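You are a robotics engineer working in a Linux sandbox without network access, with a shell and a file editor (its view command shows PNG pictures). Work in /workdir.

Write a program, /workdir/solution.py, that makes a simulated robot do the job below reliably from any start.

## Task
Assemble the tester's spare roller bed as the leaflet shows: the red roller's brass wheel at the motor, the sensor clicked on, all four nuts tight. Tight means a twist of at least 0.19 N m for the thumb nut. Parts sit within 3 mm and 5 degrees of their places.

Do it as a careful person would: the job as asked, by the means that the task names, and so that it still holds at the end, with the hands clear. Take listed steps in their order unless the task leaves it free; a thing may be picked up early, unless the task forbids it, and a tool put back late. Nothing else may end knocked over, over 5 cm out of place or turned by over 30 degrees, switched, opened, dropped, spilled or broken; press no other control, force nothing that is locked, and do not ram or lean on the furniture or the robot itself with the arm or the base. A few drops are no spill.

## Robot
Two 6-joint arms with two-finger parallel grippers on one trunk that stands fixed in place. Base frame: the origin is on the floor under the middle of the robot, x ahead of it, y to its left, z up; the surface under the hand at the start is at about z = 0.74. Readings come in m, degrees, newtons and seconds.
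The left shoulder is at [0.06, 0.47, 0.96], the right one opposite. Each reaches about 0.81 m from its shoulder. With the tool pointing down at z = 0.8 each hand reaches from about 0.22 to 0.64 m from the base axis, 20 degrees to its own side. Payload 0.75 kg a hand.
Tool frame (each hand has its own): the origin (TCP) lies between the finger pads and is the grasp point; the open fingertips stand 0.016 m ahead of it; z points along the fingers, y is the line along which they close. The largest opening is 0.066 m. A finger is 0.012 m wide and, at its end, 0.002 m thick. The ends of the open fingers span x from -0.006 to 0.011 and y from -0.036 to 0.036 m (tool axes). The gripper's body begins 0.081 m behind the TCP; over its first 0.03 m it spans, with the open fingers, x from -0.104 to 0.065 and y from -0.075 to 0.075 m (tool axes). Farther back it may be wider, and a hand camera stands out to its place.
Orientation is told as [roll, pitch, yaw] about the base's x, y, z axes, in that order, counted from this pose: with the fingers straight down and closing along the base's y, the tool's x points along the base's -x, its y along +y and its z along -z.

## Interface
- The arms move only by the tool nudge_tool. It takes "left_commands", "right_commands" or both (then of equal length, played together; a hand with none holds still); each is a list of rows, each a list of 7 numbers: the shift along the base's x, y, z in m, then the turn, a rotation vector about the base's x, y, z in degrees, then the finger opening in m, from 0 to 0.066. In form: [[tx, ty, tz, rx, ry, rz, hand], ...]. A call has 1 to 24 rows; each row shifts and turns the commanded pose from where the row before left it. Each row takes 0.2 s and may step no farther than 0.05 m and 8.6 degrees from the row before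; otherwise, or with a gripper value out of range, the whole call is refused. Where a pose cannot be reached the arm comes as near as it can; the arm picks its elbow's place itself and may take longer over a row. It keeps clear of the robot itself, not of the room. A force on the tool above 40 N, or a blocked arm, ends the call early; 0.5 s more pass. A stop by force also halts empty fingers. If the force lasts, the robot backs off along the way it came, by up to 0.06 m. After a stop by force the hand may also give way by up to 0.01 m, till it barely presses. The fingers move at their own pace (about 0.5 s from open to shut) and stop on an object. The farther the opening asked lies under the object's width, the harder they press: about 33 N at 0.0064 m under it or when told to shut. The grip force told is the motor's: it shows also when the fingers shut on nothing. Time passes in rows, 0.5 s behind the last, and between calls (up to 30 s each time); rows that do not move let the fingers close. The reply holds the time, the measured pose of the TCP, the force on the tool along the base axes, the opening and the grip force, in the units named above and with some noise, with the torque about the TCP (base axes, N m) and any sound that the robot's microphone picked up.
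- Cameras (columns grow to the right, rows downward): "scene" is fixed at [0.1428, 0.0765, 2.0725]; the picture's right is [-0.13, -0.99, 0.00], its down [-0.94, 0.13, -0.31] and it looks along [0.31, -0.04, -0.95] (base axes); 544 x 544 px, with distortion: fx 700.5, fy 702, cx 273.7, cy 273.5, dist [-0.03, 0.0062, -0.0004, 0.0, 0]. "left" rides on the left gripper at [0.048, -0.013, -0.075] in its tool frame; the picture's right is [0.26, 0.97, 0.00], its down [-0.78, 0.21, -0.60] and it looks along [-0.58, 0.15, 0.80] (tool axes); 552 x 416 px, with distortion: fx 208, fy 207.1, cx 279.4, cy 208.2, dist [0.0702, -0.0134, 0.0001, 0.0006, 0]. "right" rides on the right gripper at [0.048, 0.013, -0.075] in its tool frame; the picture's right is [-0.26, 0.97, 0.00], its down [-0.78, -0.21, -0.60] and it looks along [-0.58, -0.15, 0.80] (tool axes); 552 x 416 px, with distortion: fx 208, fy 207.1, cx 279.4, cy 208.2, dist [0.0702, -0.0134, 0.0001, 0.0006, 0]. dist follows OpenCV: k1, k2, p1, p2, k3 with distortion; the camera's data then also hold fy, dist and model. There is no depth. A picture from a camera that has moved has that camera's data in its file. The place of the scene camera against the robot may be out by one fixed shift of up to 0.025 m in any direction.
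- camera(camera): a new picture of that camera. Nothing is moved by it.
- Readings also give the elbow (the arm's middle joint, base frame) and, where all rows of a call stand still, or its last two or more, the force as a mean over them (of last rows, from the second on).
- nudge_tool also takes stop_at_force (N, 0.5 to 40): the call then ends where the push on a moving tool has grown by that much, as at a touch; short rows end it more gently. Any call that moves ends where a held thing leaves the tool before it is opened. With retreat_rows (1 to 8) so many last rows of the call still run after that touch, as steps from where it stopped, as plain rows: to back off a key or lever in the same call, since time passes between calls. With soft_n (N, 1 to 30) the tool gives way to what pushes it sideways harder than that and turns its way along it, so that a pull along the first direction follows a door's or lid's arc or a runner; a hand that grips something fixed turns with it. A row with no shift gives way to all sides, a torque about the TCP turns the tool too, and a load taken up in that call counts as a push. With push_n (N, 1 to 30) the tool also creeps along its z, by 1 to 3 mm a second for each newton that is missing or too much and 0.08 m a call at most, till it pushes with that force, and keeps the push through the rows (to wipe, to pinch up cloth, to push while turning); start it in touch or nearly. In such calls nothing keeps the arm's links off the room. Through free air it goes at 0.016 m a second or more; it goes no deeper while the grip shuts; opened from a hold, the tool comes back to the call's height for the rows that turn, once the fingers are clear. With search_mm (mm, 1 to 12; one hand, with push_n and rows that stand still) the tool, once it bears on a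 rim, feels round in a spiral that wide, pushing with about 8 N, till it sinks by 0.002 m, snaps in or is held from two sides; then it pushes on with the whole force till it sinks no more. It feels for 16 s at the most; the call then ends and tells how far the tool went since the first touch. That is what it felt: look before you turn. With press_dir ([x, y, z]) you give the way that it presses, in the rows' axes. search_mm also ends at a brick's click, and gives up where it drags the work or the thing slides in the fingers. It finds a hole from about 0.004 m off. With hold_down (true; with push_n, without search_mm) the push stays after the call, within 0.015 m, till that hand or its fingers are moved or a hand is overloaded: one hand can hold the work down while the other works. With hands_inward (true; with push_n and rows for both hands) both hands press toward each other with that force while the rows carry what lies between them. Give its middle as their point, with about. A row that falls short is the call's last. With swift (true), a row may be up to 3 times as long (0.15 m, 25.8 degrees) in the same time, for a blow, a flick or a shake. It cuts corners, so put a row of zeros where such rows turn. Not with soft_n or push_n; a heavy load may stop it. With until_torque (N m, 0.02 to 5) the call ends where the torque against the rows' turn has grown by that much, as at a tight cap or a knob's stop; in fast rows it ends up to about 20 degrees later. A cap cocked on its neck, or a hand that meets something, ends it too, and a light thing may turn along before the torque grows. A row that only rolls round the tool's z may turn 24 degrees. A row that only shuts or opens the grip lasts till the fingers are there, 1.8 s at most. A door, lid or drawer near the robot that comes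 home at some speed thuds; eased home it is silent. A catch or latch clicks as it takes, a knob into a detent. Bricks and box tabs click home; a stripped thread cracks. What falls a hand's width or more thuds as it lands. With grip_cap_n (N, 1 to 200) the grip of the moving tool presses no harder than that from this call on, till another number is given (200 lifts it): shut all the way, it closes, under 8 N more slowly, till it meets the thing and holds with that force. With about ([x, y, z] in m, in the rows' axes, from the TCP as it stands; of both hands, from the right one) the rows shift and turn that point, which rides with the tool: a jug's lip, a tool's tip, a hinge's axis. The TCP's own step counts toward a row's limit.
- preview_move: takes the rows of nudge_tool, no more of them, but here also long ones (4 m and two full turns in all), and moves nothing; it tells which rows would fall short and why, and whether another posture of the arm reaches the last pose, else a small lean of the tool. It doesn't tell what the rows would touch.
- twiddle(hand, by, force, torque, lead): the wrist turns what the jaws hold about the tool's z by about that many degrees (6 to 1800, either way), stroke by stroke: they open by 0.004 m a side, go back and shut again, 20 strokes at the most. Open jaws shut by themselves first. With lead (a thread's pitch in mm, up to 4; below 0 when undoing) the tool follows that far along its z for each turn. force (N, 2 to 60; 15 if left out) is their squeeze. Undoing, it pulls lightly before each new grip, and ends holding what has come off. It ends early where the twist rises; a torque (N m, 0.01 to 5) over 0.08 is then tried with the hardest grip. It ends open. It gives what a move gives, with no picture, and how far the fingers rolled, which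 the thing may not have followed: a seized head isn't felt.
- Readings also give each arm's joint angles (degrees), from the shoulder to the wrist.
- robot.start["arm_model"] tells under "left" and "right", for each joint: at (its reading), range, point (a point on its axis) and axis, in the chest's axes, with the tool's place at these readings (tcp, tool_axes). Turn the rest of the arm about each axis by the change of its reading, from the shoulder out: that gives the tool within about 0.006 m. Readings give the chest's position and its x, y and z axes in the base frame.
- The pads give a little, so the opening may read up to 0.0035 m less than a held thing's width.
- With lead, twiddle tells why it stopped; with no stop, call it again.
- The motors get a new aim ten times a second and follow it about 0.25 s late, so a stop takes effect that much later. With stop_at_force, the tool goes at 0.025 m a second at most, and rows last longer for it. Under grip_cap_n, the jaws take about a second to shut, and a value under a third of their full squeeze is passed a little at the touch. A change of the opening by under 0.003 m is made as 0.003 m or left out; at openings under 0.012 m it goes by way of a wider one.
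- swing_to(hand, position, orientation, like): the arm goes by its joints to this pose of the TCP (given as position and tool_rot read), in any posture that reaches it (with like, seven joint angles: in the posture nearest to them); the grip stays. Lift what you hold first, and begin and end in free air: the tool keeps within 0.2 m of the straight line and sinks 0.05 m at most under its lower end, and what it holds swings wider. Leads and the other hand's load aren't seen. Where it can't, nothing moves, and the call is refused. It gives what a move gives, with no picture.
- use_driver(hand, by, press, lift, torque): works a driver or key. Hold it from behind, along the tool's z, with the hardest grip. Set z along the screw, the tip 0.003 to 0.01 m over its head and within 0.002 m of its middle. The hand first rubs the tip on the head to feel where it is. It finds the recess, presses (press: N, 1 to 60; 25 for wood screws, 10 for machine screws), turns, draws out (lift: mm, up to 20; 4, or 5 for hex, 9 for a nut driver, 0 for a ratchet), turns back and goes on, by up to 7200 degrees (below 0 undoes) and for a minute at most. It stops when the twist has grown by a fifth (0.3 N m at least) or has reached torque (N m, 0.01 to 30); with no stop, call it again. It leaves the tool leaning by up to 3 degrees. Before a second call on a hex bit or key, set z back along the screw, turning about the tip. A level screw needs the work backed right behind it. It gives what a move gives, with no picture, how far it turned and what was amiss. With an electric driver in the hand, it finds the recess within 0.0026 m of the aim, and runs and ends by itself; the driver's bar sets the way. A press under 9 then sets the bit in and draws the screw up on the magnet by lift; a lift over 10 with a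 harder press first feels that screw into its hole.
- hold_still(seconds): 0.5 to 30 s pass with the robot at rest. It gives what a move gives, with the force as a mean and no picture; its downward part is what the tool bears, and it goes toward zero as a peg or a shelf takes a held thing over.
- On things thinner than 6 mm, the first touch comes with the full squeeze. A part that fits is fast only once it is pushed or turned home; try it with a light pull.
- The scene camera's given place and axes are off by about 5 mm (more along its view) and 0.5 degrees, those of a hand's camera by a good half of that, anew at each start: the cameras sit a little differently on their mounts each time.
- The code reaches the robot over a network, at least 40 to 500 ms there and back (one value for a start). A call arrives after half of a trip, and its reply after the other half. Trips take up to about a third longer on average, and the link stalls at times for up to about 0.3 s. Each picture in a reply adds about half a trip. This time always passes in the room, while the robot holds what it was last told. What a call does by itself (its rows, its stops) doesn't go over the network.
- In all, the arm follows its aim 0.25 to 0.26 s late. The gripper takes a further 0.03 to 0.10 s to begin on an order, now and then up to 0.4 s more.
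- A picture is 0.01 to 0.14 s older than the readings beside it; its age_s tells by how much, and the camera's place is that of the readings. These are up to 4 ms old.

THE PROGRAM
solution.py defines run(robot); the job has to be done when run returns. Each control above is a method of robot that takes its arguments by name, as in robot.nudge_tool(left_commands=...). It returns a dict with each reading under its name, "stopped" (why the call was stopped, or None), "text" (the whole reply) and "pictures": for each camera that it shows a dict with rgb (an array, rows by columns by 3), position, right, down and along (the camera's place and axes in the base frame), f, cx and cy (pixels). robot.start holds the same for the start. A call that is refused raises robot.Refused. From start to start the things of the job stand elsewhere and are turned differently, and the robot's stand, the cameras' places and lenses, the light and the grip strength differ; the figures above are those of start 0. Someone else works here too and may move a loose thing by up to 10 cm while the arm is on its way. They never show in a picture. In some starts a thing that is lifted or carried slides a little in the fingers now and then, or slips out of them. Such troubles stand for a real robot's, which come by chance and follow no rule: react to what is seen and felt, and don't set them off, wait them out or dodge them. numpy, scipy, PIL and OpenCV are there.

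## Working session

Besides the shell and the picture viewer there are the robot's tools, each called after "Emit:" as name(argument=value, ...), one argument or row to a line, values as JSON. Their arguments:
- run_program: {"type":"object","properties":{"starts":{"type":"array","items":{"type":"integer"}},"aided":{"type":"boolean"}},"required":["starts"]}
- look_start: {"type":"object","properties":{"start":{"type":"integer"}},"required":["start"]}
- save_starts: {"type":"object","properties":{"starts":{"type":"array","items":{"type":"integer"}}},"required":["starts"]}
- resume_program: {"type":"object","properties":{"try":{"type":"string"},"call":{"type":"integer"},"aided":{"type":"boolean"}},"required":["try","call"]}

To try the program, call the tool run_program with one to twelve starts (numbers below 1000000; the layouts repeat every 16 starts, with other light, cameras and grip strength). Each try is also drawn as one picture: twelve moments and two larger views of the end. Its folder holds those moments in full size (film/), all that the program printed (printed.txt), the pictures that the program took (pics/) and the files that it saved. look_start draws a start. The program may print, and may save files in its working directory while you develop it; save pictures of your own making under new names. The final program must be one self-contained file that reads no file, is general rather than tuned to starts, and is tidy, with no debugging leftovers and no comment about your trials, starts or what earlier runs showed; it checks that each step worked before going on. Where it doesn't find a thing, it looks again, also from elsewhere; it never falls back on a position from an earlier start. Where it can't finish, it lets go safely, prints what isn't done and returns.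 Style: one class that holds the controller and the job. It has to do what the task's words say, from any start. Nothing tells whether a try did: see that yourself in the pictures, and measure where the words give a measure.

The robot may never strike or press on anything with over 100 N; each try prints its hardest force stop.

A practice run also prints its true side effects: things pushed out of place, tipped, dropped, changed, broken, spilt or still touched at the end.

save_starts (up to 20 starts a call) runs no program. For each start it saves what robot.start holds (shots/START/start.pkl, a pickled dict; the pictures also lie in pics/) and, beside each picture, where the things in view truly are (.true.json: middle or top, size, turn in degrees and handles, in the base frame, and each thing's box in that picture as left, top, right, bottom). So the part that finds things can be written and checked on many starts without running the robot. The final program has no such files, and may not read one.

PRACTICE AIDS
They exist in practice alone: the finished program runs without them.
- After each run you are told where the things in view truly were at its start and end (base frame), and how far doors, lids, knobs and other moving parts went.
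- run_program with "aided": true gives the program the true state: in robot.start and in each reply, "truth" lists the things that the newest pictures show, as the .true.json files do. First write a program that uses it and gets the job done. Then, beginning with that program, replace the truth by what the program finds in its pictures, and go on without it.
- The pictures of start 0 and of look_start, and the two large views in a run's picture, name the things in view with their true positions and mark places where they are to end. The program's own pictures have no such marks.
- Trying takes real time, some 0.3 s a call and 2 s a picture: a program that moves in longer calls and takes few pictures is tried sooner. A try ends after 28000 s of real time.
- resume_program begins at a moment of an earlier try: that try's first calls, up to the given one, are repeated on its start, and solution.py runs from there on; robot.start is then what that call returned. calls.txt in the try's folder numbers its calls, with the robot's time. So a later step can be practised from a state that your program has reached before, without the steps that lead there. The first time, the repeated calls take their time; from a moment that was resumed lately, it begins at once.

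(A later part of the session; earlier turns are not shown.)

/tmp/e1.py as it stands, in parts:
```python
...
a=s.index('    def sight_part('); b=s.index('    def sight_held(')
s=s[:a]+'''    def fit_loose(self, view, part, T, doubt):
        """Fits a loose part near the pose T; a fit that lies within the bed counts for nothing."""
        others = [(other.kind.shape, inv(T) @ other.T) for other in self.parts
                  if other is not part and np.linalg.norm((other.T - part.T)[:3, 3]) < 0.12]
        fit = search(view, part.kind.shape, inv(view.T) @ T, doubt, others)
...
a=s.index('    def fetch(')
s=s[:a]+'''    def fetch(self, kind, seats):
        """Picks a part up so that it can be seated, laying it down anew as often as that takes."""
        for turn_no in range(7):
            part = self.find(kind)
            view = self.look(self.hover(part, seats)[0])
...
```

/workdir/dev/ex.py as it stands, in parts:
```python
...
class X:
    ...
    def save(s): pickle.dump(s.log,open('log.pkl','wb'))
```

Emit:
run_program(
  starts=[220,221,222,223,224,225,226,227,228,229,230,231],
)

```text
start 220: the program ran to its end; ended at 1492 s after 743 calls; force stops 0; side effects: none; picture: runs/052_start220/film.png
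truly, at the start (base frame, m): roller bed frame middle [0.537, 0.038, 0.77], turned 10.0 degrees; drive roller middle [0.561, 0.272, 0.759], turned -93.0 degrees; idle roller middle [0.559, 0.369, 0.759], turned -93.0 degrees; idle roller middle [0.556, 0.321, 0.759], turned -93.0 degrees; idle roller middle [0.551, 0.225, 0.759], turned -93.0 degrees; clamp bar middle [0.517, -0.296, 0.758], turned -75.0 degrees; clamp bar middle [0.633, -0.231, 0.746], turned 87.0 degrees; speed sensor middle [0.307, -0.311, 0.752], turned 171.0 degrees; thumb nut middle [0.465, -0.133, 0.751], turned 90.0 degrees; thumb nut middle [0.443, -0.185, 0.751], turned 90.0 degrees; thumb nut middle [0.309, -0.235, 0.747], turned 48.0 degrees; thumb nut middle [0.362, -0.24, 0.747], turned 172.0 degrees; clamp tray middle [0.51, -0.235, 0.746], turned -90.0 degrees; roller tray middle [0.555, 0.296, 0.748], turned -93.0 degrees
truly, at the end (base frame, m): roller bed frame middle [0.364, 0.009, 0.77], turned 0.0 degrees; drive roller middle [0.297, -0.002, 0.772], turned 0.0 degrees; idle roller middle [0.331, -0.009, 0.772], turned 180.0 degrees; idle roller middle [0.397, -0.01, 0.772], turned 180.0 degrees; idle roller middle [0.431, -0.009, 0.772], turned 180.0 degrees; clamp bar middle [0.365, 0.052, 0.786], turned 180.0 degrees; clamp bar middle [0.363, -0.071, 0.786], turned 180.0 degrees; speed sensor middle [0.364, -0.01, 0.765], turned 179.0 degrees; thumb nut middle [0.462, 0.051, 0.799], turned 150.0 degrees; thumb nut middle [0.462, -0.071, 0.799], turned 148.0 degrees; thumb nut middle [0.266, 0.052, 0.799], turned 120.0 degrees; thumb nut middle [0.266, -0.07, 0.799], turned -142.0 degrees; playmat middle [0.486, 0.562, 0.76], its own corners [[0.415, 0.656, 0.745],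 [0.432, 0.479, 0.746], [0.558, 0.467, 0.778], [0.546, 0.656, 0.745]], 29% lying open; mat tray middle [0.485, 0.565, 0.757], turned -90.0 degrees; red plug middle [0.295, 0.783, 0.746], turned 0.0 degrees; roller tray middle [0.555, 0.296, 0.748], turned -93.0 degrees
The roller bed is assembled.

start 221: the program ran to its end; ended at 1178 s after 632 calls; force stops 0; side effects: none; picture: runs/052_start221/film.png
truly, at the start (base frame, m): roller bed frame middle [0.489, -0.004, 0.77], turned -94.0 degrees; drive roller middle [0.556, 0.26, 0.759], turned -89.0 degrees; idle roller middle [0.546, 0.356, 0.759], turned -89.0 degrees; idle roller middle [0.547, 0.308, 0.759], turned -89.0 degrees; idle roller middle [0.549, 0.212, 0.759], turned -89.0 degrees; clamp bar middle [0.415, -0.436, 0.748], turned 177.0 degrees; clamp bar middle [0.619, -0.367, 0.757], turned -125.0 degrees; speed sensor middle [0.475, -0.385, 0.756], turned -94.0 degrees; thumb nut middle [0.465, -0.183, 0.751], turned 90.0 degrees; thumb nut middle [0.443, -0.235, 0.751], turned 90.0 degrees; thumb nut middle [0.485, -0.323, 0.751], turned 11.0 degrees; thumb nut middle [0.443, -0.339, 0.751], turned 90.0 degrees; clamp tray middle [0.51, -0.285, 0.746], turned -90.0 degrees
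truly, at the end (base frame, m): roller bed frame middle [0.351, -0.002, 0.77], turned -90.0 degrees; drive roller middle [0.342, 0.065, 0.772], turned -90.0 degrees; idle roller middle [0.334, 0.032, 0.772], turned -90.0 degrees; clamp bar middle [0.271, -0.002, 0.786], turned -90.0 degrees; clamp bar middle [0.395, -0.001, 0.786], turned -90.0 degrees; speed sensor middle [0.333, -0.001, 0.765], turned -91.0 degrees; thumb nut middle [0.272, 0.097, 0.799], turned 177.0 degrees; thumb nut middle [0.394, 0.096, 0.799], turned 104.0 degrees; playmat middle [0.486, 0.512, 0.76], its own corners [[0.415, 0.606, 0.745], [0.432, 0.429, 0.746], [0.558, 0.417, 0.778], [0.546, 0.606, 0.745]], 29% lying open; mat tray middle [0.485, 0.515, 0.757], turned -90.0 degrees; red plug middle [0.295, 0.733, 0.746], turned 0.0 degrees; yellow plug middle [0.195, 0.728, 0.746], turned 0.0 degrees; clamp tray middle [0.511, -0.285, 0.746], turned -90.0 degrees; roller tray middle [0.548, 0.283, 0.748], turned -89.0 degrees
The roller bed is assembled.

start 222: the program ran to its end; ended at 1437 s after 754 calls; force stops 0; side effects: none; picture: runs/052_start222/film.png
truly, at the start (base frame, m): roller bed frame middle [0.459, -0.049, 0.77], turned -7.0 degrees; drive roller middle [0.55, 0.204, 0.759], turned -80.0 degrees; idle roller middle [0.525, 0.298, 0.759], turned -80.0 degrees; idle roller middle [0.534, 0.25, 0.759], turned -80.0 degrees; idle roller middle [0.55, 0.156, 0.759], turned -80.0 degrees; clamp bar middle [0.527, -0.367, 0.758], turned 79.0 degrees; clamp bar middle [0.606, -0.388, 0.758], turned 78.0 degrees; speed sensor middle [0.455, -0.435, 0.756], turned -90.0 degrees; thumb nut middle [0.465, -0.233, 0.751], turned 90.0 degrees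; thumb nut middle [0.443, -0.285, 0.751], turned 90.0 degrees; thumb nut middle [0.428, -0.328, 0.751], turned 90.0 degrees; thumb nut middle [0.386, -0.398, 0.747], turned 30.0 degrees; roller tray middle [0.538, 0.226, 0.748], turned -80.0 degrees; clamp tray middle [0.51, -0.335, 0.746], turned -90.0 degrees
truly, at the end (base frame, m): roller bed frame middle [0.352, 0.004, 0.77], turned -4.0 degrees; drive roller middle [0.285, -0.002, 0.772], turned -4.0 degrees; idle roller middle [0.417, -0.018, 0.772], turned 176.0 degrees; idle roller middle [0.384, -0.018, 0.772], turned 176.0 degrees; idle roller middle [0.318, -0.014, 0.772], turned 176.0 degrees; clamp bar middle [0.345, -0.076, 0.786], turned -4.0 degrees; clamp bar middle [0.356, 0.047, 0.786], turned -4.0 degrees; speed sensor middle [0.351, -0.015, 0.765], turned -4.0 degrees; thumb nut middle [0.258, 0.053, 0.799], turned 176.0 degrees; thumb nut middle [0.444, -0.083, 0.799], turned 158.0 degrees; thumb nut middle [0.249, -0.068, 0.799], turned 178.0 degrees; thumb nut middle [0.453, 0.039, 0.799], turned -103.0 degrees; playmat middle [0.486, 0.462, 0.76], its own corners [[0.415, 0.556, 0.745], [0.432, 0.379, 0.746], [0.558, 0.367, 0.778], [0.546, 0.556, 0.745]], 29% lying open; mat tray middle [0.485, 0.465, 0.757], turned -90.0 degrees; red plug middle [0.295, 0.683, 0.746], turned 0.0 degrees; yellow plug middle [0.195, 0.678, 0.746], turned 0.0 degrees
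The roller bed is assembled.

start 223: the program ran to its end; ended at 1660 s after 904 calls; force stops 0; side effects: none; picture: runs/052_start223/film.png
truly, at the start (base frame, m): roller bed frame middle [0.466, -0.052, 0.77], turned 86.0 degrees; drive roller middle [0.569, 0.202, 0.759], turned -98.0 degrees; idle roller middle [0.575, 0.299, 0.759], turned -98.0 degrees; idle roller middle [0.568, 0.251, 0.759], turned -98.0 degrees; idle roller middle [0.555, 0.156, 0.759], turned -98.0 degrees; clamp bar middle [0.58, -0.335, 0.758], turned -90.0 degrees; clamp bar middle [0.675, -0.23, 0.748], turned -92.0 degrees; speed sensor middle [0.525, -0.441, 0.756], turned 116.0 degrees; thumb nut middle [0.515, -0.233, 0.751], turned 90.0 degrees; thumb nut middle [0.493, -0.285, 0.751], turned 90.0 degrees; thumb nut middle [0.539, -0.323, 0.751], turned -146.0 degrees; thumb nut middle [0.357, -0.366, 0.747], turned 138.0 degrees; roller tray middle [0.565, 0.226, 0.748], turned -98.0 degrees; clamp tray middle [0.56, -0.335, 0.746], turned -90.0 degrees
truly, at the end (base frame, m): roller bed frame middle [0.316, -0.005, 0.77], turned 90.0 degrees; drive roller middle [0.327, -0.072, 0.772], turned 90.0 degrees; idle roller middle [0.334, 0.062, 0.772], turned -90.0 degrees; idle roller middle [0.336, -0.038, 0.772], turned -90.0 degrees; idle roller middle [0.334, 0.028, 0.772], turned -90.0 degrees; clamp bar middle [0.273, -0.004, 0.786], turned -90.0 degrees; clamp bar middle [0.396, -0.004, 0.786], turned 90.0 degrees; speed sensor middle [0.334, -0.005, 0.765], turned -90.0 degrees; thumb nut middle [0.273, 0.093, 0.799], turned -102.0 degrees; thumb nut middle [0.274, -0.103, 0.799], turned 164.0 degrees; thumb nut middle [0.395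, 0.094, 0.799], turned -103.0 degrees; thumb nut middle [0.396, -0.102, 0.799], turned -162.0 degrees; yellow plug middle [0.245, 0.677, 0.746], turned 0.0 degrees; red plug middle [0.345, 0.682, 0.746], turned 0.0 degrees; playmat middle [0.536, 0.462, 0.76], its own corners [[0.465, 0.556, 0.745], [0.483, 0.378, 0.746], [0.608, 0.367, 0.778], [0.596, 0.556, 0.745]], 29% lying open; mat tray middle [0.535, 0.465, 0.757], turned -90.0 degrees
The roller bed is assembled.

start 224: the program ran to its end; ended at 1593 s after 690 calls; force stops 0; side effects: none; picture: runs/052_start224/film.png
truly, at the start (base frame, m): roller bed frame middle [0.536, 0.032, 0.77], turned -90.0 degrees; drive roller middle [0.612, 0.284, 0.759], turned -83.0 degrees; idle roller middle [0.593, 0.379, 0.759], turned -83.0 degrees; idle roller middle [0.599, 0.331, 0.759], turned -83.0 degrees; idle roller middle [0.61, 0.236, 0.759], turned -83.0 degrees; clamp bar middle [0.58, -0.235, 0.758], turned -90.0 degrees; clamp bar middle [0.661, -0.219, 0.758], turned 108.0 degrees; speed sensor middle [0.479, -0.35, 0.756], turned -95.0 degrees; thumb nut middle [0.515, -0.133, 0.751], turned 90.0 degrees; thumb nut middle [0.493, -0.185, 0.751], turned 90.0 degrees; thumb nut middle [0.437, -0.257, 0.747], turned -140.0 degrees; thumb nut middle [0.493, -0.289, 0.751], turned 90.0 degrees; clamp tray middle [0.56, -0.235, 0.746], turned -90.0 degrees; roller tray middle [0.602, 0.306, 0.748], turned -83.0 degrees
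truly, at the end (base frame, m): roller bed frame middle [0.347, 0.022, 0.77], turned -89.0 degrees; drive roller middle [0.337, 0.088, 0.772], turned -90.0 degrees; idle roller middle [0.327, 0.054, 0.772], turned -89.0 degrees; idle roller middle [0.33, -0.012, 0.772], turned -90.0 degrees; idle roller middle [0.329, -0.046, 0.772], turned -89.0 degrees; clamp bar middle [0.39, 0.022, 0.786], turned -90.0 degrees; clamp bar middle [0.267, 0.02, 0.786], turned -89.0 degrees; speed sensor middle [0.328, 0.022, 0.765], turned -90.0 degrees; thumb nut middle [0.39, -0.076, 0.799], turned 145.0 degrees; thumb nut middle [0.268, -0.077, 0.799], turned 163.0 degrees; thumb nut middle [0.266, 0.119, 0.799], turned -38.0 degrees; thumb nut middle [0.388, 0.12, 0.799], turned -155.0 degrees; playmat middle [0.536, 0.562, 0.76], its own corners [[0.465, 0.656, 0.745], [0.482, 0.479, 0.746], [0.608, 0.467, 0.778], [0.596, 0.656, 0.745]], 29% lying open; mat tray middle [0.535, 0.565, 0.757], turned -90.0 degrees; yellow plug middle [0.245, 0.778, 0.746], turned 0.0 degrees; red plug middle [0.345, 0.783, 0.746], turned 0.0 degrees
The roller bed is assembled.

start 225: the program ran to its end; ended at 1282 s after 653 calls; force stops 0; side effects: none; picture: runs/052_start225/film.png
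truly, at the start (base frame, m): roller bed frame middle [0.515, -0.01, 0.77], turned -171.0 degrees; drive roller middle [0.529, 0.25, 0.759], turned -77.0 degrees; idle roller middle [0.5, 0.342, 0.759], turned -77.0 degrees; idle roller middle [0.511, 0.295, 0.759], turned -77.0 degrees; idle roller middle [0.533, 0.202, 0.759], turned -77.0 degrees; clamp bar middle [0.53, -0.285, 0.758], turned -90.0 degrees; clamp bar middle [0.58, -0.285, 0.758], turned -90.0 degrees; speed sensor middle [0.455, -0.385, 0.756], turned -90.0 degrees; thumb nut middle [0.465, -0.183, 0.751], turned 90.0 degrees; thumb nut middle [0.443, -0.235, 0.751], turned 90.0 degrees; thumb nut middle [0.465, -0.287, 0.751], turned 90.0 degrees; thumb nut middle [0.392, -0.339, 0.747], turned 19.0 degrees; clamp tray middle [0.51, -0.285, 0.746], turned -90.0 degrees; roller tray middle [0.517, 0.271, 0.748], turned -77.0 degrees
truly, at the end (base frame, m): roller bed frame middle [0.358, -0.028, 0.77], turned -180.0 degrees; drive roller middle [0.424, -0.017, 0.772], turned -180.0 degrees; idle roller middle [0.291, -0.011, 0.772], turned -179.0 degrees; idle roller middle [0.39, -0.01, 0.772], turned -180.0 degrees; idle roller middle [0.325, -0.01, 0.772], turned -180.0 degrees; clamp bar middle [0.357, -0.071, 0.786], turned -180.0 degrees; clamp bar middle [0.358, 0.053, 0.786], turned -180.0 degrees; speed sensor middle [0.358, -0.009, 0.765], turned 1.0 degrees; thumb nut middle [0.259, 0.051, 0.799], turned -164.0 degrees; thumb nut middle [0.456, -0.069, 0.799], turned 153.0 degrees; thumb nut middle [0.26, -0.071, 0.799], turned 165.0 degrees; thumb nut middle [0.455, 0.053, 0.799], turned 109.0 degrees; playmat middle [0.486, 0.512, 0.76], its own corners [[0.415, 0.606,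 0.745], [0.433, 0.428, 0.746], [0.558, 0.417, 0.778], [0.546, 0.606, 0.745]], 29% lying open; mat tray middle [0.485, 0.515, 0.757], turned -90.0 degrees; red plug middle [0.295, 0.732, 0.746], turned 0.0 degrees; yellow plug middle [0.195, 0.727, 0.746], turned 0.0 degrees
The roller bed is assembled.

start 226: the program ran to its end; ended at 1325 s after 730 calls; force stops 0; side effects: none; picture: runs/052_start226/film.png
truly, at the start (base frame, m): roller bed frame middle [0.43, 0.048, 0.77], turned -103.0 degrees; drive roller middle [0.549, 0.302, 0.759], turned -82.0 degrees; idle roller middle [0.528, 0.396, 0.759], turned -82.0 degrees; idle roller middle [0.535, 0.349, 0.759], turned -82.0 degrees; idle roller middle [0.548, 0.254, 0.759], turned -82.0 degrees; clamp bar middle [0.53, -0.235, 0.758], turned -90.0 degrees; clamp bar middle [0.58, -0.235, 0.758], turned -90.0 degrees; speed sensor middle [0.455, -0.335, 0.756], turned -90.0 degrees; thumb nut middle [0.465, -0.133, 0.751], turned 90.0 degrees; thumb nut middle [0.443, -0.185, 0.751], turned 90.0 degrees; thumb nut middle [0.467, -0.268, 0.751], turned 48.0 degrees; thumb nut middle [0.303, -0.337, 0.747], turned -54.0 degrees; clamp tray middle [0.51, -0.235, 0.746], turned -90.0 degrees; roller tray middle [0.538, 0.324, 0.748], turned -82.0 degrees
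truly, at the end (base frame, m): roller bed frame middle [0.346, 0.031, 0.77], turned -89.0 degrees; drive roller middle [0.334, 0.099, 0.772], turned -89.0 degrees; idle roller middle [0.33, -0.036, 0.772], turned -89.0 degrees; idle roller middle [0.329, -0.002, 0.772], turned -89.0 degrees; idle roller middle [0.326, 0.064, 0.772], turned -89.0 degrees; clamp bar middle [0.39, 0.032, 0.786], turned -89.0 degrees; clamp bar middle [0.267, 0.03, 0.786], turned -89.0 degrees; speed sensor middle [0.328, 0.031, 0.765], turned -89.0 degrees; thumb nut middle [0.391, -0.066, 0.799], turned 128.0 degrees; thumb nut middle [0.269, -0.068, 0.799], turned 166.0 degrees; thumb nut middle [0.387, 0.13, 0.799], turned 67.0 degrees; thumb nut middle [0.265, 0.128, 0.799], turned 77.0 degrees; playmat middle [0.486, 0.562, 0.76], its own corners [[0.415, 0.656, 0.745], [0.433, 0.478, 0.746], [0.558, 0.467, 0.778], [0.546, 0.656, 0.745]], 29% lying open; mat tray middle [0.485, 0.565, 0.757], turned -90.0 degrees; roller tray middle [0.538, 0.324, 0.748], turned -82.0 degrees; red plug middle [0.295, 0.782, 0.746], turned 0.0 degrees
The roller bed is assembled.

start 227: the program ran to its end; ended at 1609 s after 815 calls; force stops 0; side effects: none; picture: runs/052_start227/film.png
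truly, at the start (base frame, m): roller bed frame middle [0.502, 0.001, 0.77], turned -78.0 degrees; drive roller middle [0.564, 0.252, 0.759], turned -96.0 degrees; idle roller middle [0.567, 0.349, 0.759], turned -96.0 degrees; idle roller middle [0.562, 0.301, 0.759], turned -96.0 degrees; idle roller middle [0.551, 0.206, 0.759], turned -96.0 degrees; clamp bar middle [0.58, -0.285, 0.758], turned -90.0 degrees; clamp bar middle [0.659, -0.161, 0.758], turned -98.0 degrees; speed sensor middle [0.505, -0.385, 0.756], turned -90.0 degrees; thumb nut middle [0.515, -0.183, 0.751], turned 90.0 degrees; thumb nut middle [0.493, -0.235, 0.751], turned 90.0 degrees; thumb nut middle [0.335, -0.296, 0.747], turned -155.0 degrees; thumb nut middle [0.437, -0.327, 0.747], turned 3.0 degrees; clamp tray middle [0.56, -0.285, 0.746], turned -90.0 degrees
truly, at the end (base frame, m): roller bed frame middle [0.355, -0.005, 0.77], turned -90.0 degrees; drive roller middle [0.345, 0.062, 0.772], turned -90.0 degrees; idle roller middle [0.335, -0.038, 0.772], turned -90.0 degrees; idle roller middle [0.337, 0.028, 0.772], turned -90.0 degrees; idle roller middle [0.337, -0.072, 0.772], turned -90.0 degrees; clamp bar middle [0.397, -0.006, 0.786], turned -90.0 degrees; clamp bar middle [0.275, -0.005, 0.786], turned 90.0 degrees; speed sensor middle [0.337, -0.005, 0.765], turned -90.0 degrees; thumb nut middle [0.275, -0.103, 0.799], turned 164.0 degrees; thumb nut middle [0.397, -0.103, 0.799], turned -132.0 degrees; thumb nut middle [0.276, 0.093, 0.799], turned -25.0 degrees; thumb nut middle [0.398, 0.093, 0.799], turned -16.0 degrees; playmat middle [0.538, 0.512, 0.76], its own corners [[0.465, 0.605, 0.745], [0.485, 0.428, 0.746], [0.614, 0.419, 0.779], [0.596, 0.607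, 0.745]], 29% lying open; mat tray middle [0.537, 0.515, 0.757], turned -89.0 degrees; clamp tray middle [0.56, -0.285, 0.746], turned -90.0 degrees; roller tray middle [0.559, 0.276, 0.748], turned -96.0 degrees
The roller bed is assembled.

start 228: the program ran to its end; ended at 1416 s after 739 calls; force stops 0; side effects: none; picture: runs/052_start228/film.png
truly, at the start (base frame, m): roller bed frame middle [0.573, 0.027, 0.77], turned 5.0 degrees; drive roller middle [0.568, 0.295, 0.759], turned -87.0 degrees; idle roller middle [0.556, 0.39, 0.759], turned -87.0 degrees; idle roller middle [0.558, 0.342, 0.759], turned -87.0 degrees; idle roller middle [0.562, 0.247, 0.759], turned -87.0 degrees; clamp bar middle [0.522, -0.264, 0.758], turned -89.0 degrees; clamp bar middle [0.625, -0.26, 0.756], turned -112.0 degrees; speed sensor middle [0.348, -0.315, 0.752], turned -136.0 degrees; thumb nut middle [0.465, -0.133, 0.751], turned 90.0 degrees; thumb nut middle [0.443, -0.185, 0.751], turned 90.0 degrees; thumb nut middle [0.451, -0.226, 0.751], turned 167.0 degrees; thumb nut middle [0.353, -0.232, 0.747], turned -62.0 degrees; clamp tray middle [0.51, -0.235, 0.746], turned -90.0 degrees; roller tray middle [0.559, 0.317, 0.748], turned -87.0 degrees
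truly, at the end (base frame, m): roller bed frame middle [0.359, 0.012, 0.77], turned 0.0 degrees; drive roller middle [0.292, 0.002, 0.772], turned 0.0 degrees; idle roller middle [0.426, -0.007, 0.772], turned -180.0 degrees; idle roller middle [0.392, -0.007, 0.772], turned 180.0 degrees; idle roller middle [0.327, -0.007, 0.772], turned -180.0 degrees; clamp bar middle [0.36, 0.056, 0.786], turned 180.0 degrees; clamp bar middle [0.36, -0.067, 0.786], turned 0.0 degrees; speed sensor middle [0.359, -0.006, 0.765], turned 0.0 degrees; thumb nut middle [0.261, 0.055, 0.799], turned 158.0 degrees; thumb nut middle [0.457, -0.067, 0.799], turned 153.0 degrees; thumb nut middle [0.261, -0.067, 0.799], turned -151.0 degrees; thumb nut middle [0.457, 0.055, 0.799], turned -17.0 degrees; playmat middle [0.486, 0.562, 0.76], its own corners [[0.415, 0.656, 0.745], [0.433, 0.478, 0.746], [0.558, 0.467, 0.778], [0.546, 0.656, 0.745]], 29% lying open; mat tray middle [0.485, 0.565, 0.757], turned -90.0 degrees; red plug middle [0.295, 0.782, 0.746], turned 0.0 degrees; roller tray middle [0.559, 0.317, 0.748], turned -87.0 degrees
The roller bed is assembled.

start 229: the program ran to its end; ended at 1435 s after 730 calls; force stops 1, the hardest at 40 N; side effects: none; picture: runs/052_start229/film.png
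truly, at the start (base frame, m): roller bed frame middle [0.417, 0.027, 0.77], turned 178.0 degrees; drive roller middle [0.554, 0.238, 0.759], turned -89.0 degrees; idle roller middle [0.545, 0.334, 0.759], turned -89.0 degrees; idle roller middle [0.546, 0.286, 0.759], turned -89.0 degrees; idle roller middle [0.547, 0.19, 0.759], turned -89.0 degrees; clamp bar middle [0.524, -0.264, 0.758], turned 97.0 degrees; clamp bar middle [0.58, -0.285, 0.758], turned -90.0 degrees; speed sensor middle [0.455, -0.385, 0.756], turned -90.0 degrees; thumb nut middle [0.465, -0.183, 0.751], turned 90.0 degrees; thumb nut middle [0.443, -0.235, 0.751], turned 90.0 degrees; thumb nut middle [0.448, -0.332, 0.751], turned -92.0 degrees; thumb nut middle [0.363, -0.344, 0.747], turned -167.0 degrees; clamp tray middle [0.51, -0.285, 0.746], turned -90.0 degrees
truly, at the end (base frame, m): roller bed frame middle [0.356, -0.012, 0.77], turned -176.0 degrees; drive roller middle [0.422, 0.002, 0.772], turned -176.0 degrees; idle roller middle [0.288, 0.001, 0.772], turned -176.0 degrees; idle roller middle [0.321, 0.003, 0.772], turned -176.0 degrees; idle roller middle [0.388, 0.008, 0.772], turned -176.0 degrees; clamp bar middle [0.351, 0.068, 0.786], turned 4.0 degrees; clamp bar middle [0.358, -0.054, 0.786], turned -176.0 degrees; speed sensor middle [0.355, 0.007, 0.765], turned 4.0 degrees; thumb nut middle [0.456, -0.048, 0.799], turned 153.0 degrees; thumb nut middle [0.253, 0.061, 0.799], turned -176.0 degrees; thumb nut middle [0.261, -0.06, 0.799], turned -12.0 degrees; thumb nut middle [0.449, 0.074, 0.799], turned -64.0 degrees; playmat middle [0.486, 0.512, 0.76], its own corners [[0.415, 0.606, 0.745], [0.433, 0.428, 0.746], [0.558, 0.417, 0.778], [0.546, 0.606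, 0.745]], 29% lying open; mat tray middle [0.485, 0.515, 0.757], turned -90.0 degrees; red plug middle [0.295, 0.732, 0.746], turned 0.0 degrees; yellow plug middle [0.195, 0.727, 0.746], turned 0.0 degrees
The roller bed is assembled.

start 230: the program ran to its end; ended at 1228 s after 647 calls; force stops 0; side effects: none; picture: runs/052_start230/film.png
truly, at the start (base frame, m): roller bed frame middle [0.552, 0.052, 0.77], turned -81.0 degrees; drive roller middle [0.478, 0.309, 0.759], turned -89.0 degrees; idle roller middle [0.469, 0.405, 0.759], turned -89.0 degrees; idle roller middle [0.47, 0.357, 0.759], turned -89.0 degrees; idle roller middle [0.472, 0.261, 0.759], turned -89.0 degrees; clamp bar middle [0.53, -0.235, 0.758], turned -90.0 degrees; clamp bar middle [0.58, -0.235, 0.758], turned -90.0 degrees; speed sensor middle [0.331, -0.299, 0.752], turned 178.0 degrees; thumb nut middle [0.465, -0.133, 0.751], turned 90.0 degrees; thumb nut middle [0.443, -0.185, 0.751], turned 90.0 degrees; thumb nut middle [0.391, -0.215, 0.747], turned 129.0 degrees; thumb nut middle [0.443, -0.289, 0.751], turned 90.0 degrees; clamp tray middle [0.51, -0.235, 0.746], turned -90.0 degrees; roller tray middle [0.47, 0.332, 0.748], turned -89.0 degrees
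truly, at the end (base frame, m): roller bed frame middle [0.345, 0.02, 0.77], turned -90.0 degrees; drive roller middle [0.335, 0.087, 0.772], turned -90.0 degrees; idle roller middle [0.327, -0.047, 0.772], turned -90.0 degrees; idle roller middle [0.327, -0.013, 0.772], turned -90.0 degrees; idle roller middle [0.326, 0.053, 0.772], turned -90.0 degrees; clamp bar middle [0.389, 0.021, 0.786], turned -90.0 degrees; clamp bar middle [0.265, 0.019, 0.786], turned -90.0 degrees; speed sensor middle [0.327, 0.02, 0.765], turned 90.0 degrees; thumb nut middle [0.266, 0.118, 0.799], turned 136.0 degrees; thumb nut middle [0.388, 0.118, 0.799], turned 119.0 degrees; thumb nut middle [0.388, -0.078, 0.799], turned -162.0 degrees; thumb nut middle [0.266, -0.078, 0.799], turned 166.0 degrees; playmat middle [0.486, 0.562, 0.76], its own corners [[0.415, 0.656, 0.745], [0.433, 0.478, 0.746], [0.558, 0.467, 0.778], [0.546, 0.656, 0.745]], 29% lying open; mat tray middle [0.485, 0.565, 0.757], turned -90.0 degrees; roller tray middle [0.47, 0.332, 0.748], turned -89.0 degrees; red plug middle [0.295, 0.782, 0.746], turned 0.0 degrees
The roller bed is assembled.

start 231: the program ran to its end; ended at 1257 s after 681 calls; force stops 0; side effects: none; picture: runs/052_start231/film.png
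truly, at the start (base frame, m): roller bed frame middle [0.591, 0.05, 0.77], turned -102.0 degrees; drive roller middle [0.559, 0.309, 0.759], turned -90.0 degrees; idle roller middle [0.551, 0.405, 0.759], turned -90.0 degrees; idle roller middle [0.551, 0.357, 0.759], turned -90.0 degrees; idle roller middle [0.552, 0.261, 0.759], turned -90.0 degrees; clamp bar middle [0.58, -0.235, 0.758], turned -90.0 degrees; clamp bar middle [0.642, -0.3, 0.758], turned -99.0 degrees; speed sensor middle [0.505, -0.335, 0.756], turned -90.0 degrees; thumb nut middle [0.515, -0.133, 0.751], turned 90.0 degrees; thumb nut middle [0.493, -0.185, 0.751], turned 90.0 degrees; thumb nut middle [0.372, -0.249, 0.747], turned 130.0 degrees; thumb nut middle [0.31, -0.261, 0.747], turned 9.0 degrees; clamp tray middle [0.56, -0.235, 0.746], turned -90.0 degrees; roller tray middle [0.551, 0.332, 0.748], turned -90.0 degrees
truly, at the end (base frame, m): roller bed frame middle [0.348, 0.023, 0.77], turned -90.0 degrees; drive roller middle [0.338, 0.09, 0.772], turned -90.0 degrees; idle roller middle [0.331, -0.044, 0.772], turned -90.0 degrees; idle roller middle [0.331, 0.056, 0.772], turned -90.0 degrees; idle roller middle [0.329, -0.01, 0.772], turned -90.0 degrees; clamp bar middle [0.269, 0.024, 0.786], turned 90.0 degrees; clamp bar middle [0.391, 0.024, 0.786], turned -90.0 degrees; speed sensor middle [0.33, 0.023, 0.765], turned -89.0 degrees; thumb nut middle [0.39, 0.122, 0.799], turned 119.0 degrees; thumb nut middle [0.269, -0.075, 0.799], turned 167.0 degrees; thumb nut middle [0.391, -0.074, 0.799], turned -162.0 degrees; thumb nut middle [0.268, 0.121, 0.799], turned 44.0 degrees; playmat middle [0.536, 0.562, 0.76], its own corners [[0.465, 0.656, 0.745], [0.483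, 0.478, 0.746], [0.608, 0.467, 0.778], [0.596, 0.656, 0.745]], 29% lying open; mat tray middle [0.535, 0.565, 0.757], turned -90.0 degrees; roller tray middle [0.551, 0.332, 0.748], turned -90.0 degrees; yellow plug middle [0.245, 0.777, 0.746], turned 0.0 degrees
The roller bed is assembled.
```

View /workdir/runs/052_start221/film.png

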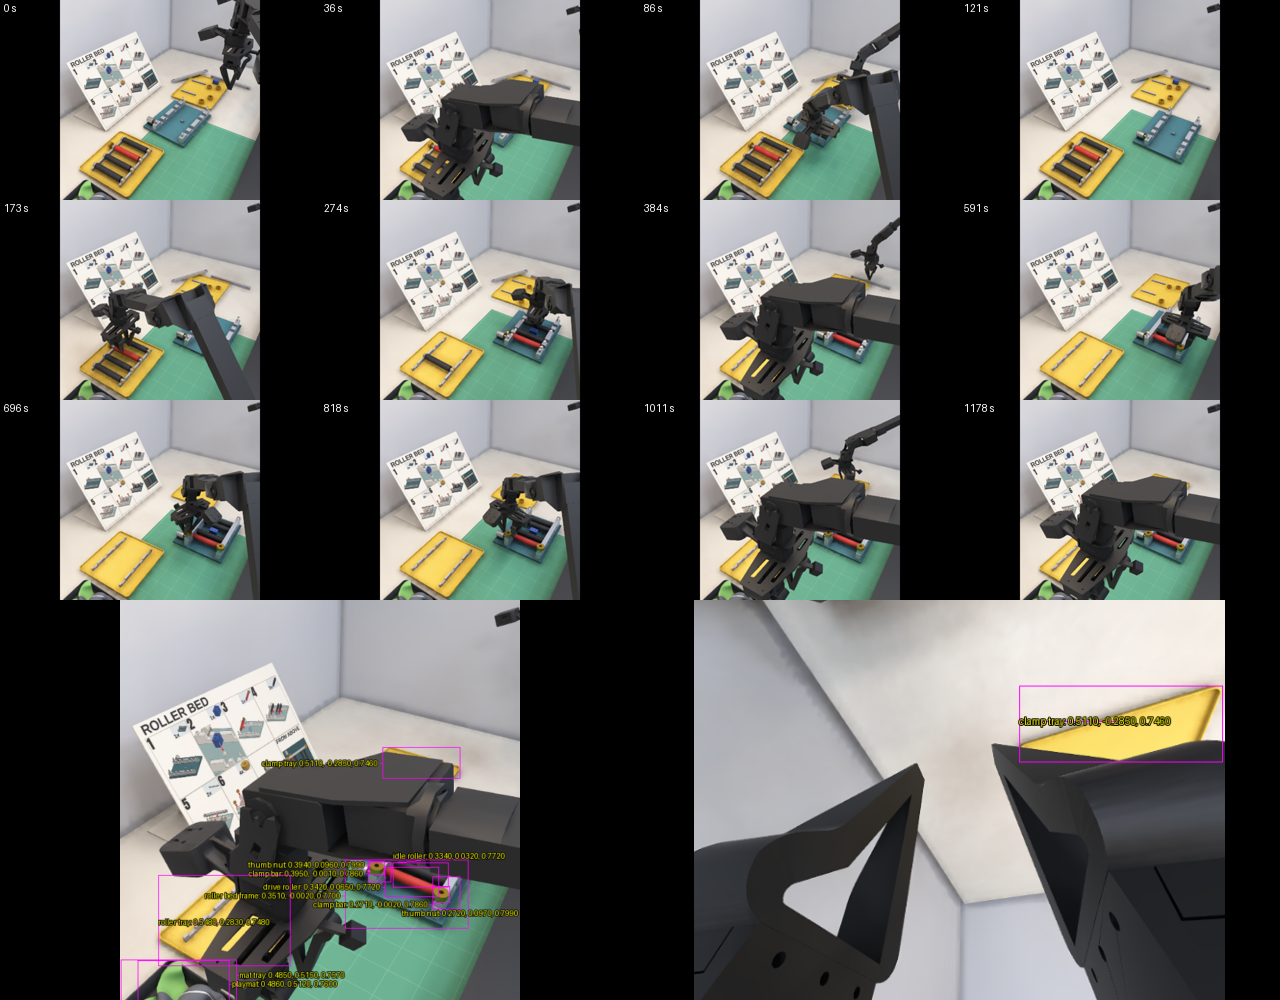

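```bash
cd /workdir; cp solution.py dev/final_052.py; ls runs/052_start221 runs/052_start221/film; tail -5 runs/052_start221/calls.txt | cut -c1-200; ls runs/052_start221/pics | tail -8
```

```text
runs/052_start221:
calls.txt
film
film.png
pics
printed.txt
solution.py

runs/052_start221/film:
00_0s.png
01_36s.png
02_86s.png
03_121s.png
04_173s.png
05_274s.png
06_384s.png
07_591s.png
08_696s.png
09_818s.png
10_1011s.png
11_1178s.png
628 1165.2 s nudge_tool
629 1166.0 s swing_to
630 1166.8 s swing_to
631 1172.3 s nudge_tool
632 1177.5 s nudge_tool
649_right.json
649_right.png
657_right.json
657_right.png
665_right.json
665_right.png
674_right.json
674_right.png
```

```bash
cd /workdir; python3 - <<'E'
from PIL import Image
import glob
fs=sorted(glob.glob('runs/052_start221/pics/*_right.png'))
sel=[fs[-14],fs[-11],fs[-9],fs[-1]]
print(sel)
im=Image.new('RGB',(1104,832))
for i,f in enumerate(sel): im.paste(Image.open(f),((i%2)*552,(i//2)*416))
im.save('pics/a.png')
E
cat runs/052_start229/printed.txt; grep -n -i "stop" runs/052_start229/calls.txt | head
```

```text
['runs/052_start221/pics/596_right.png', 'runs/052_start221/pics/604_right.png', 'runs/052_start221/pics/608_right.png', 'runs/052_start221/pics/674_right.png']
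The roller bed is assembled.
```

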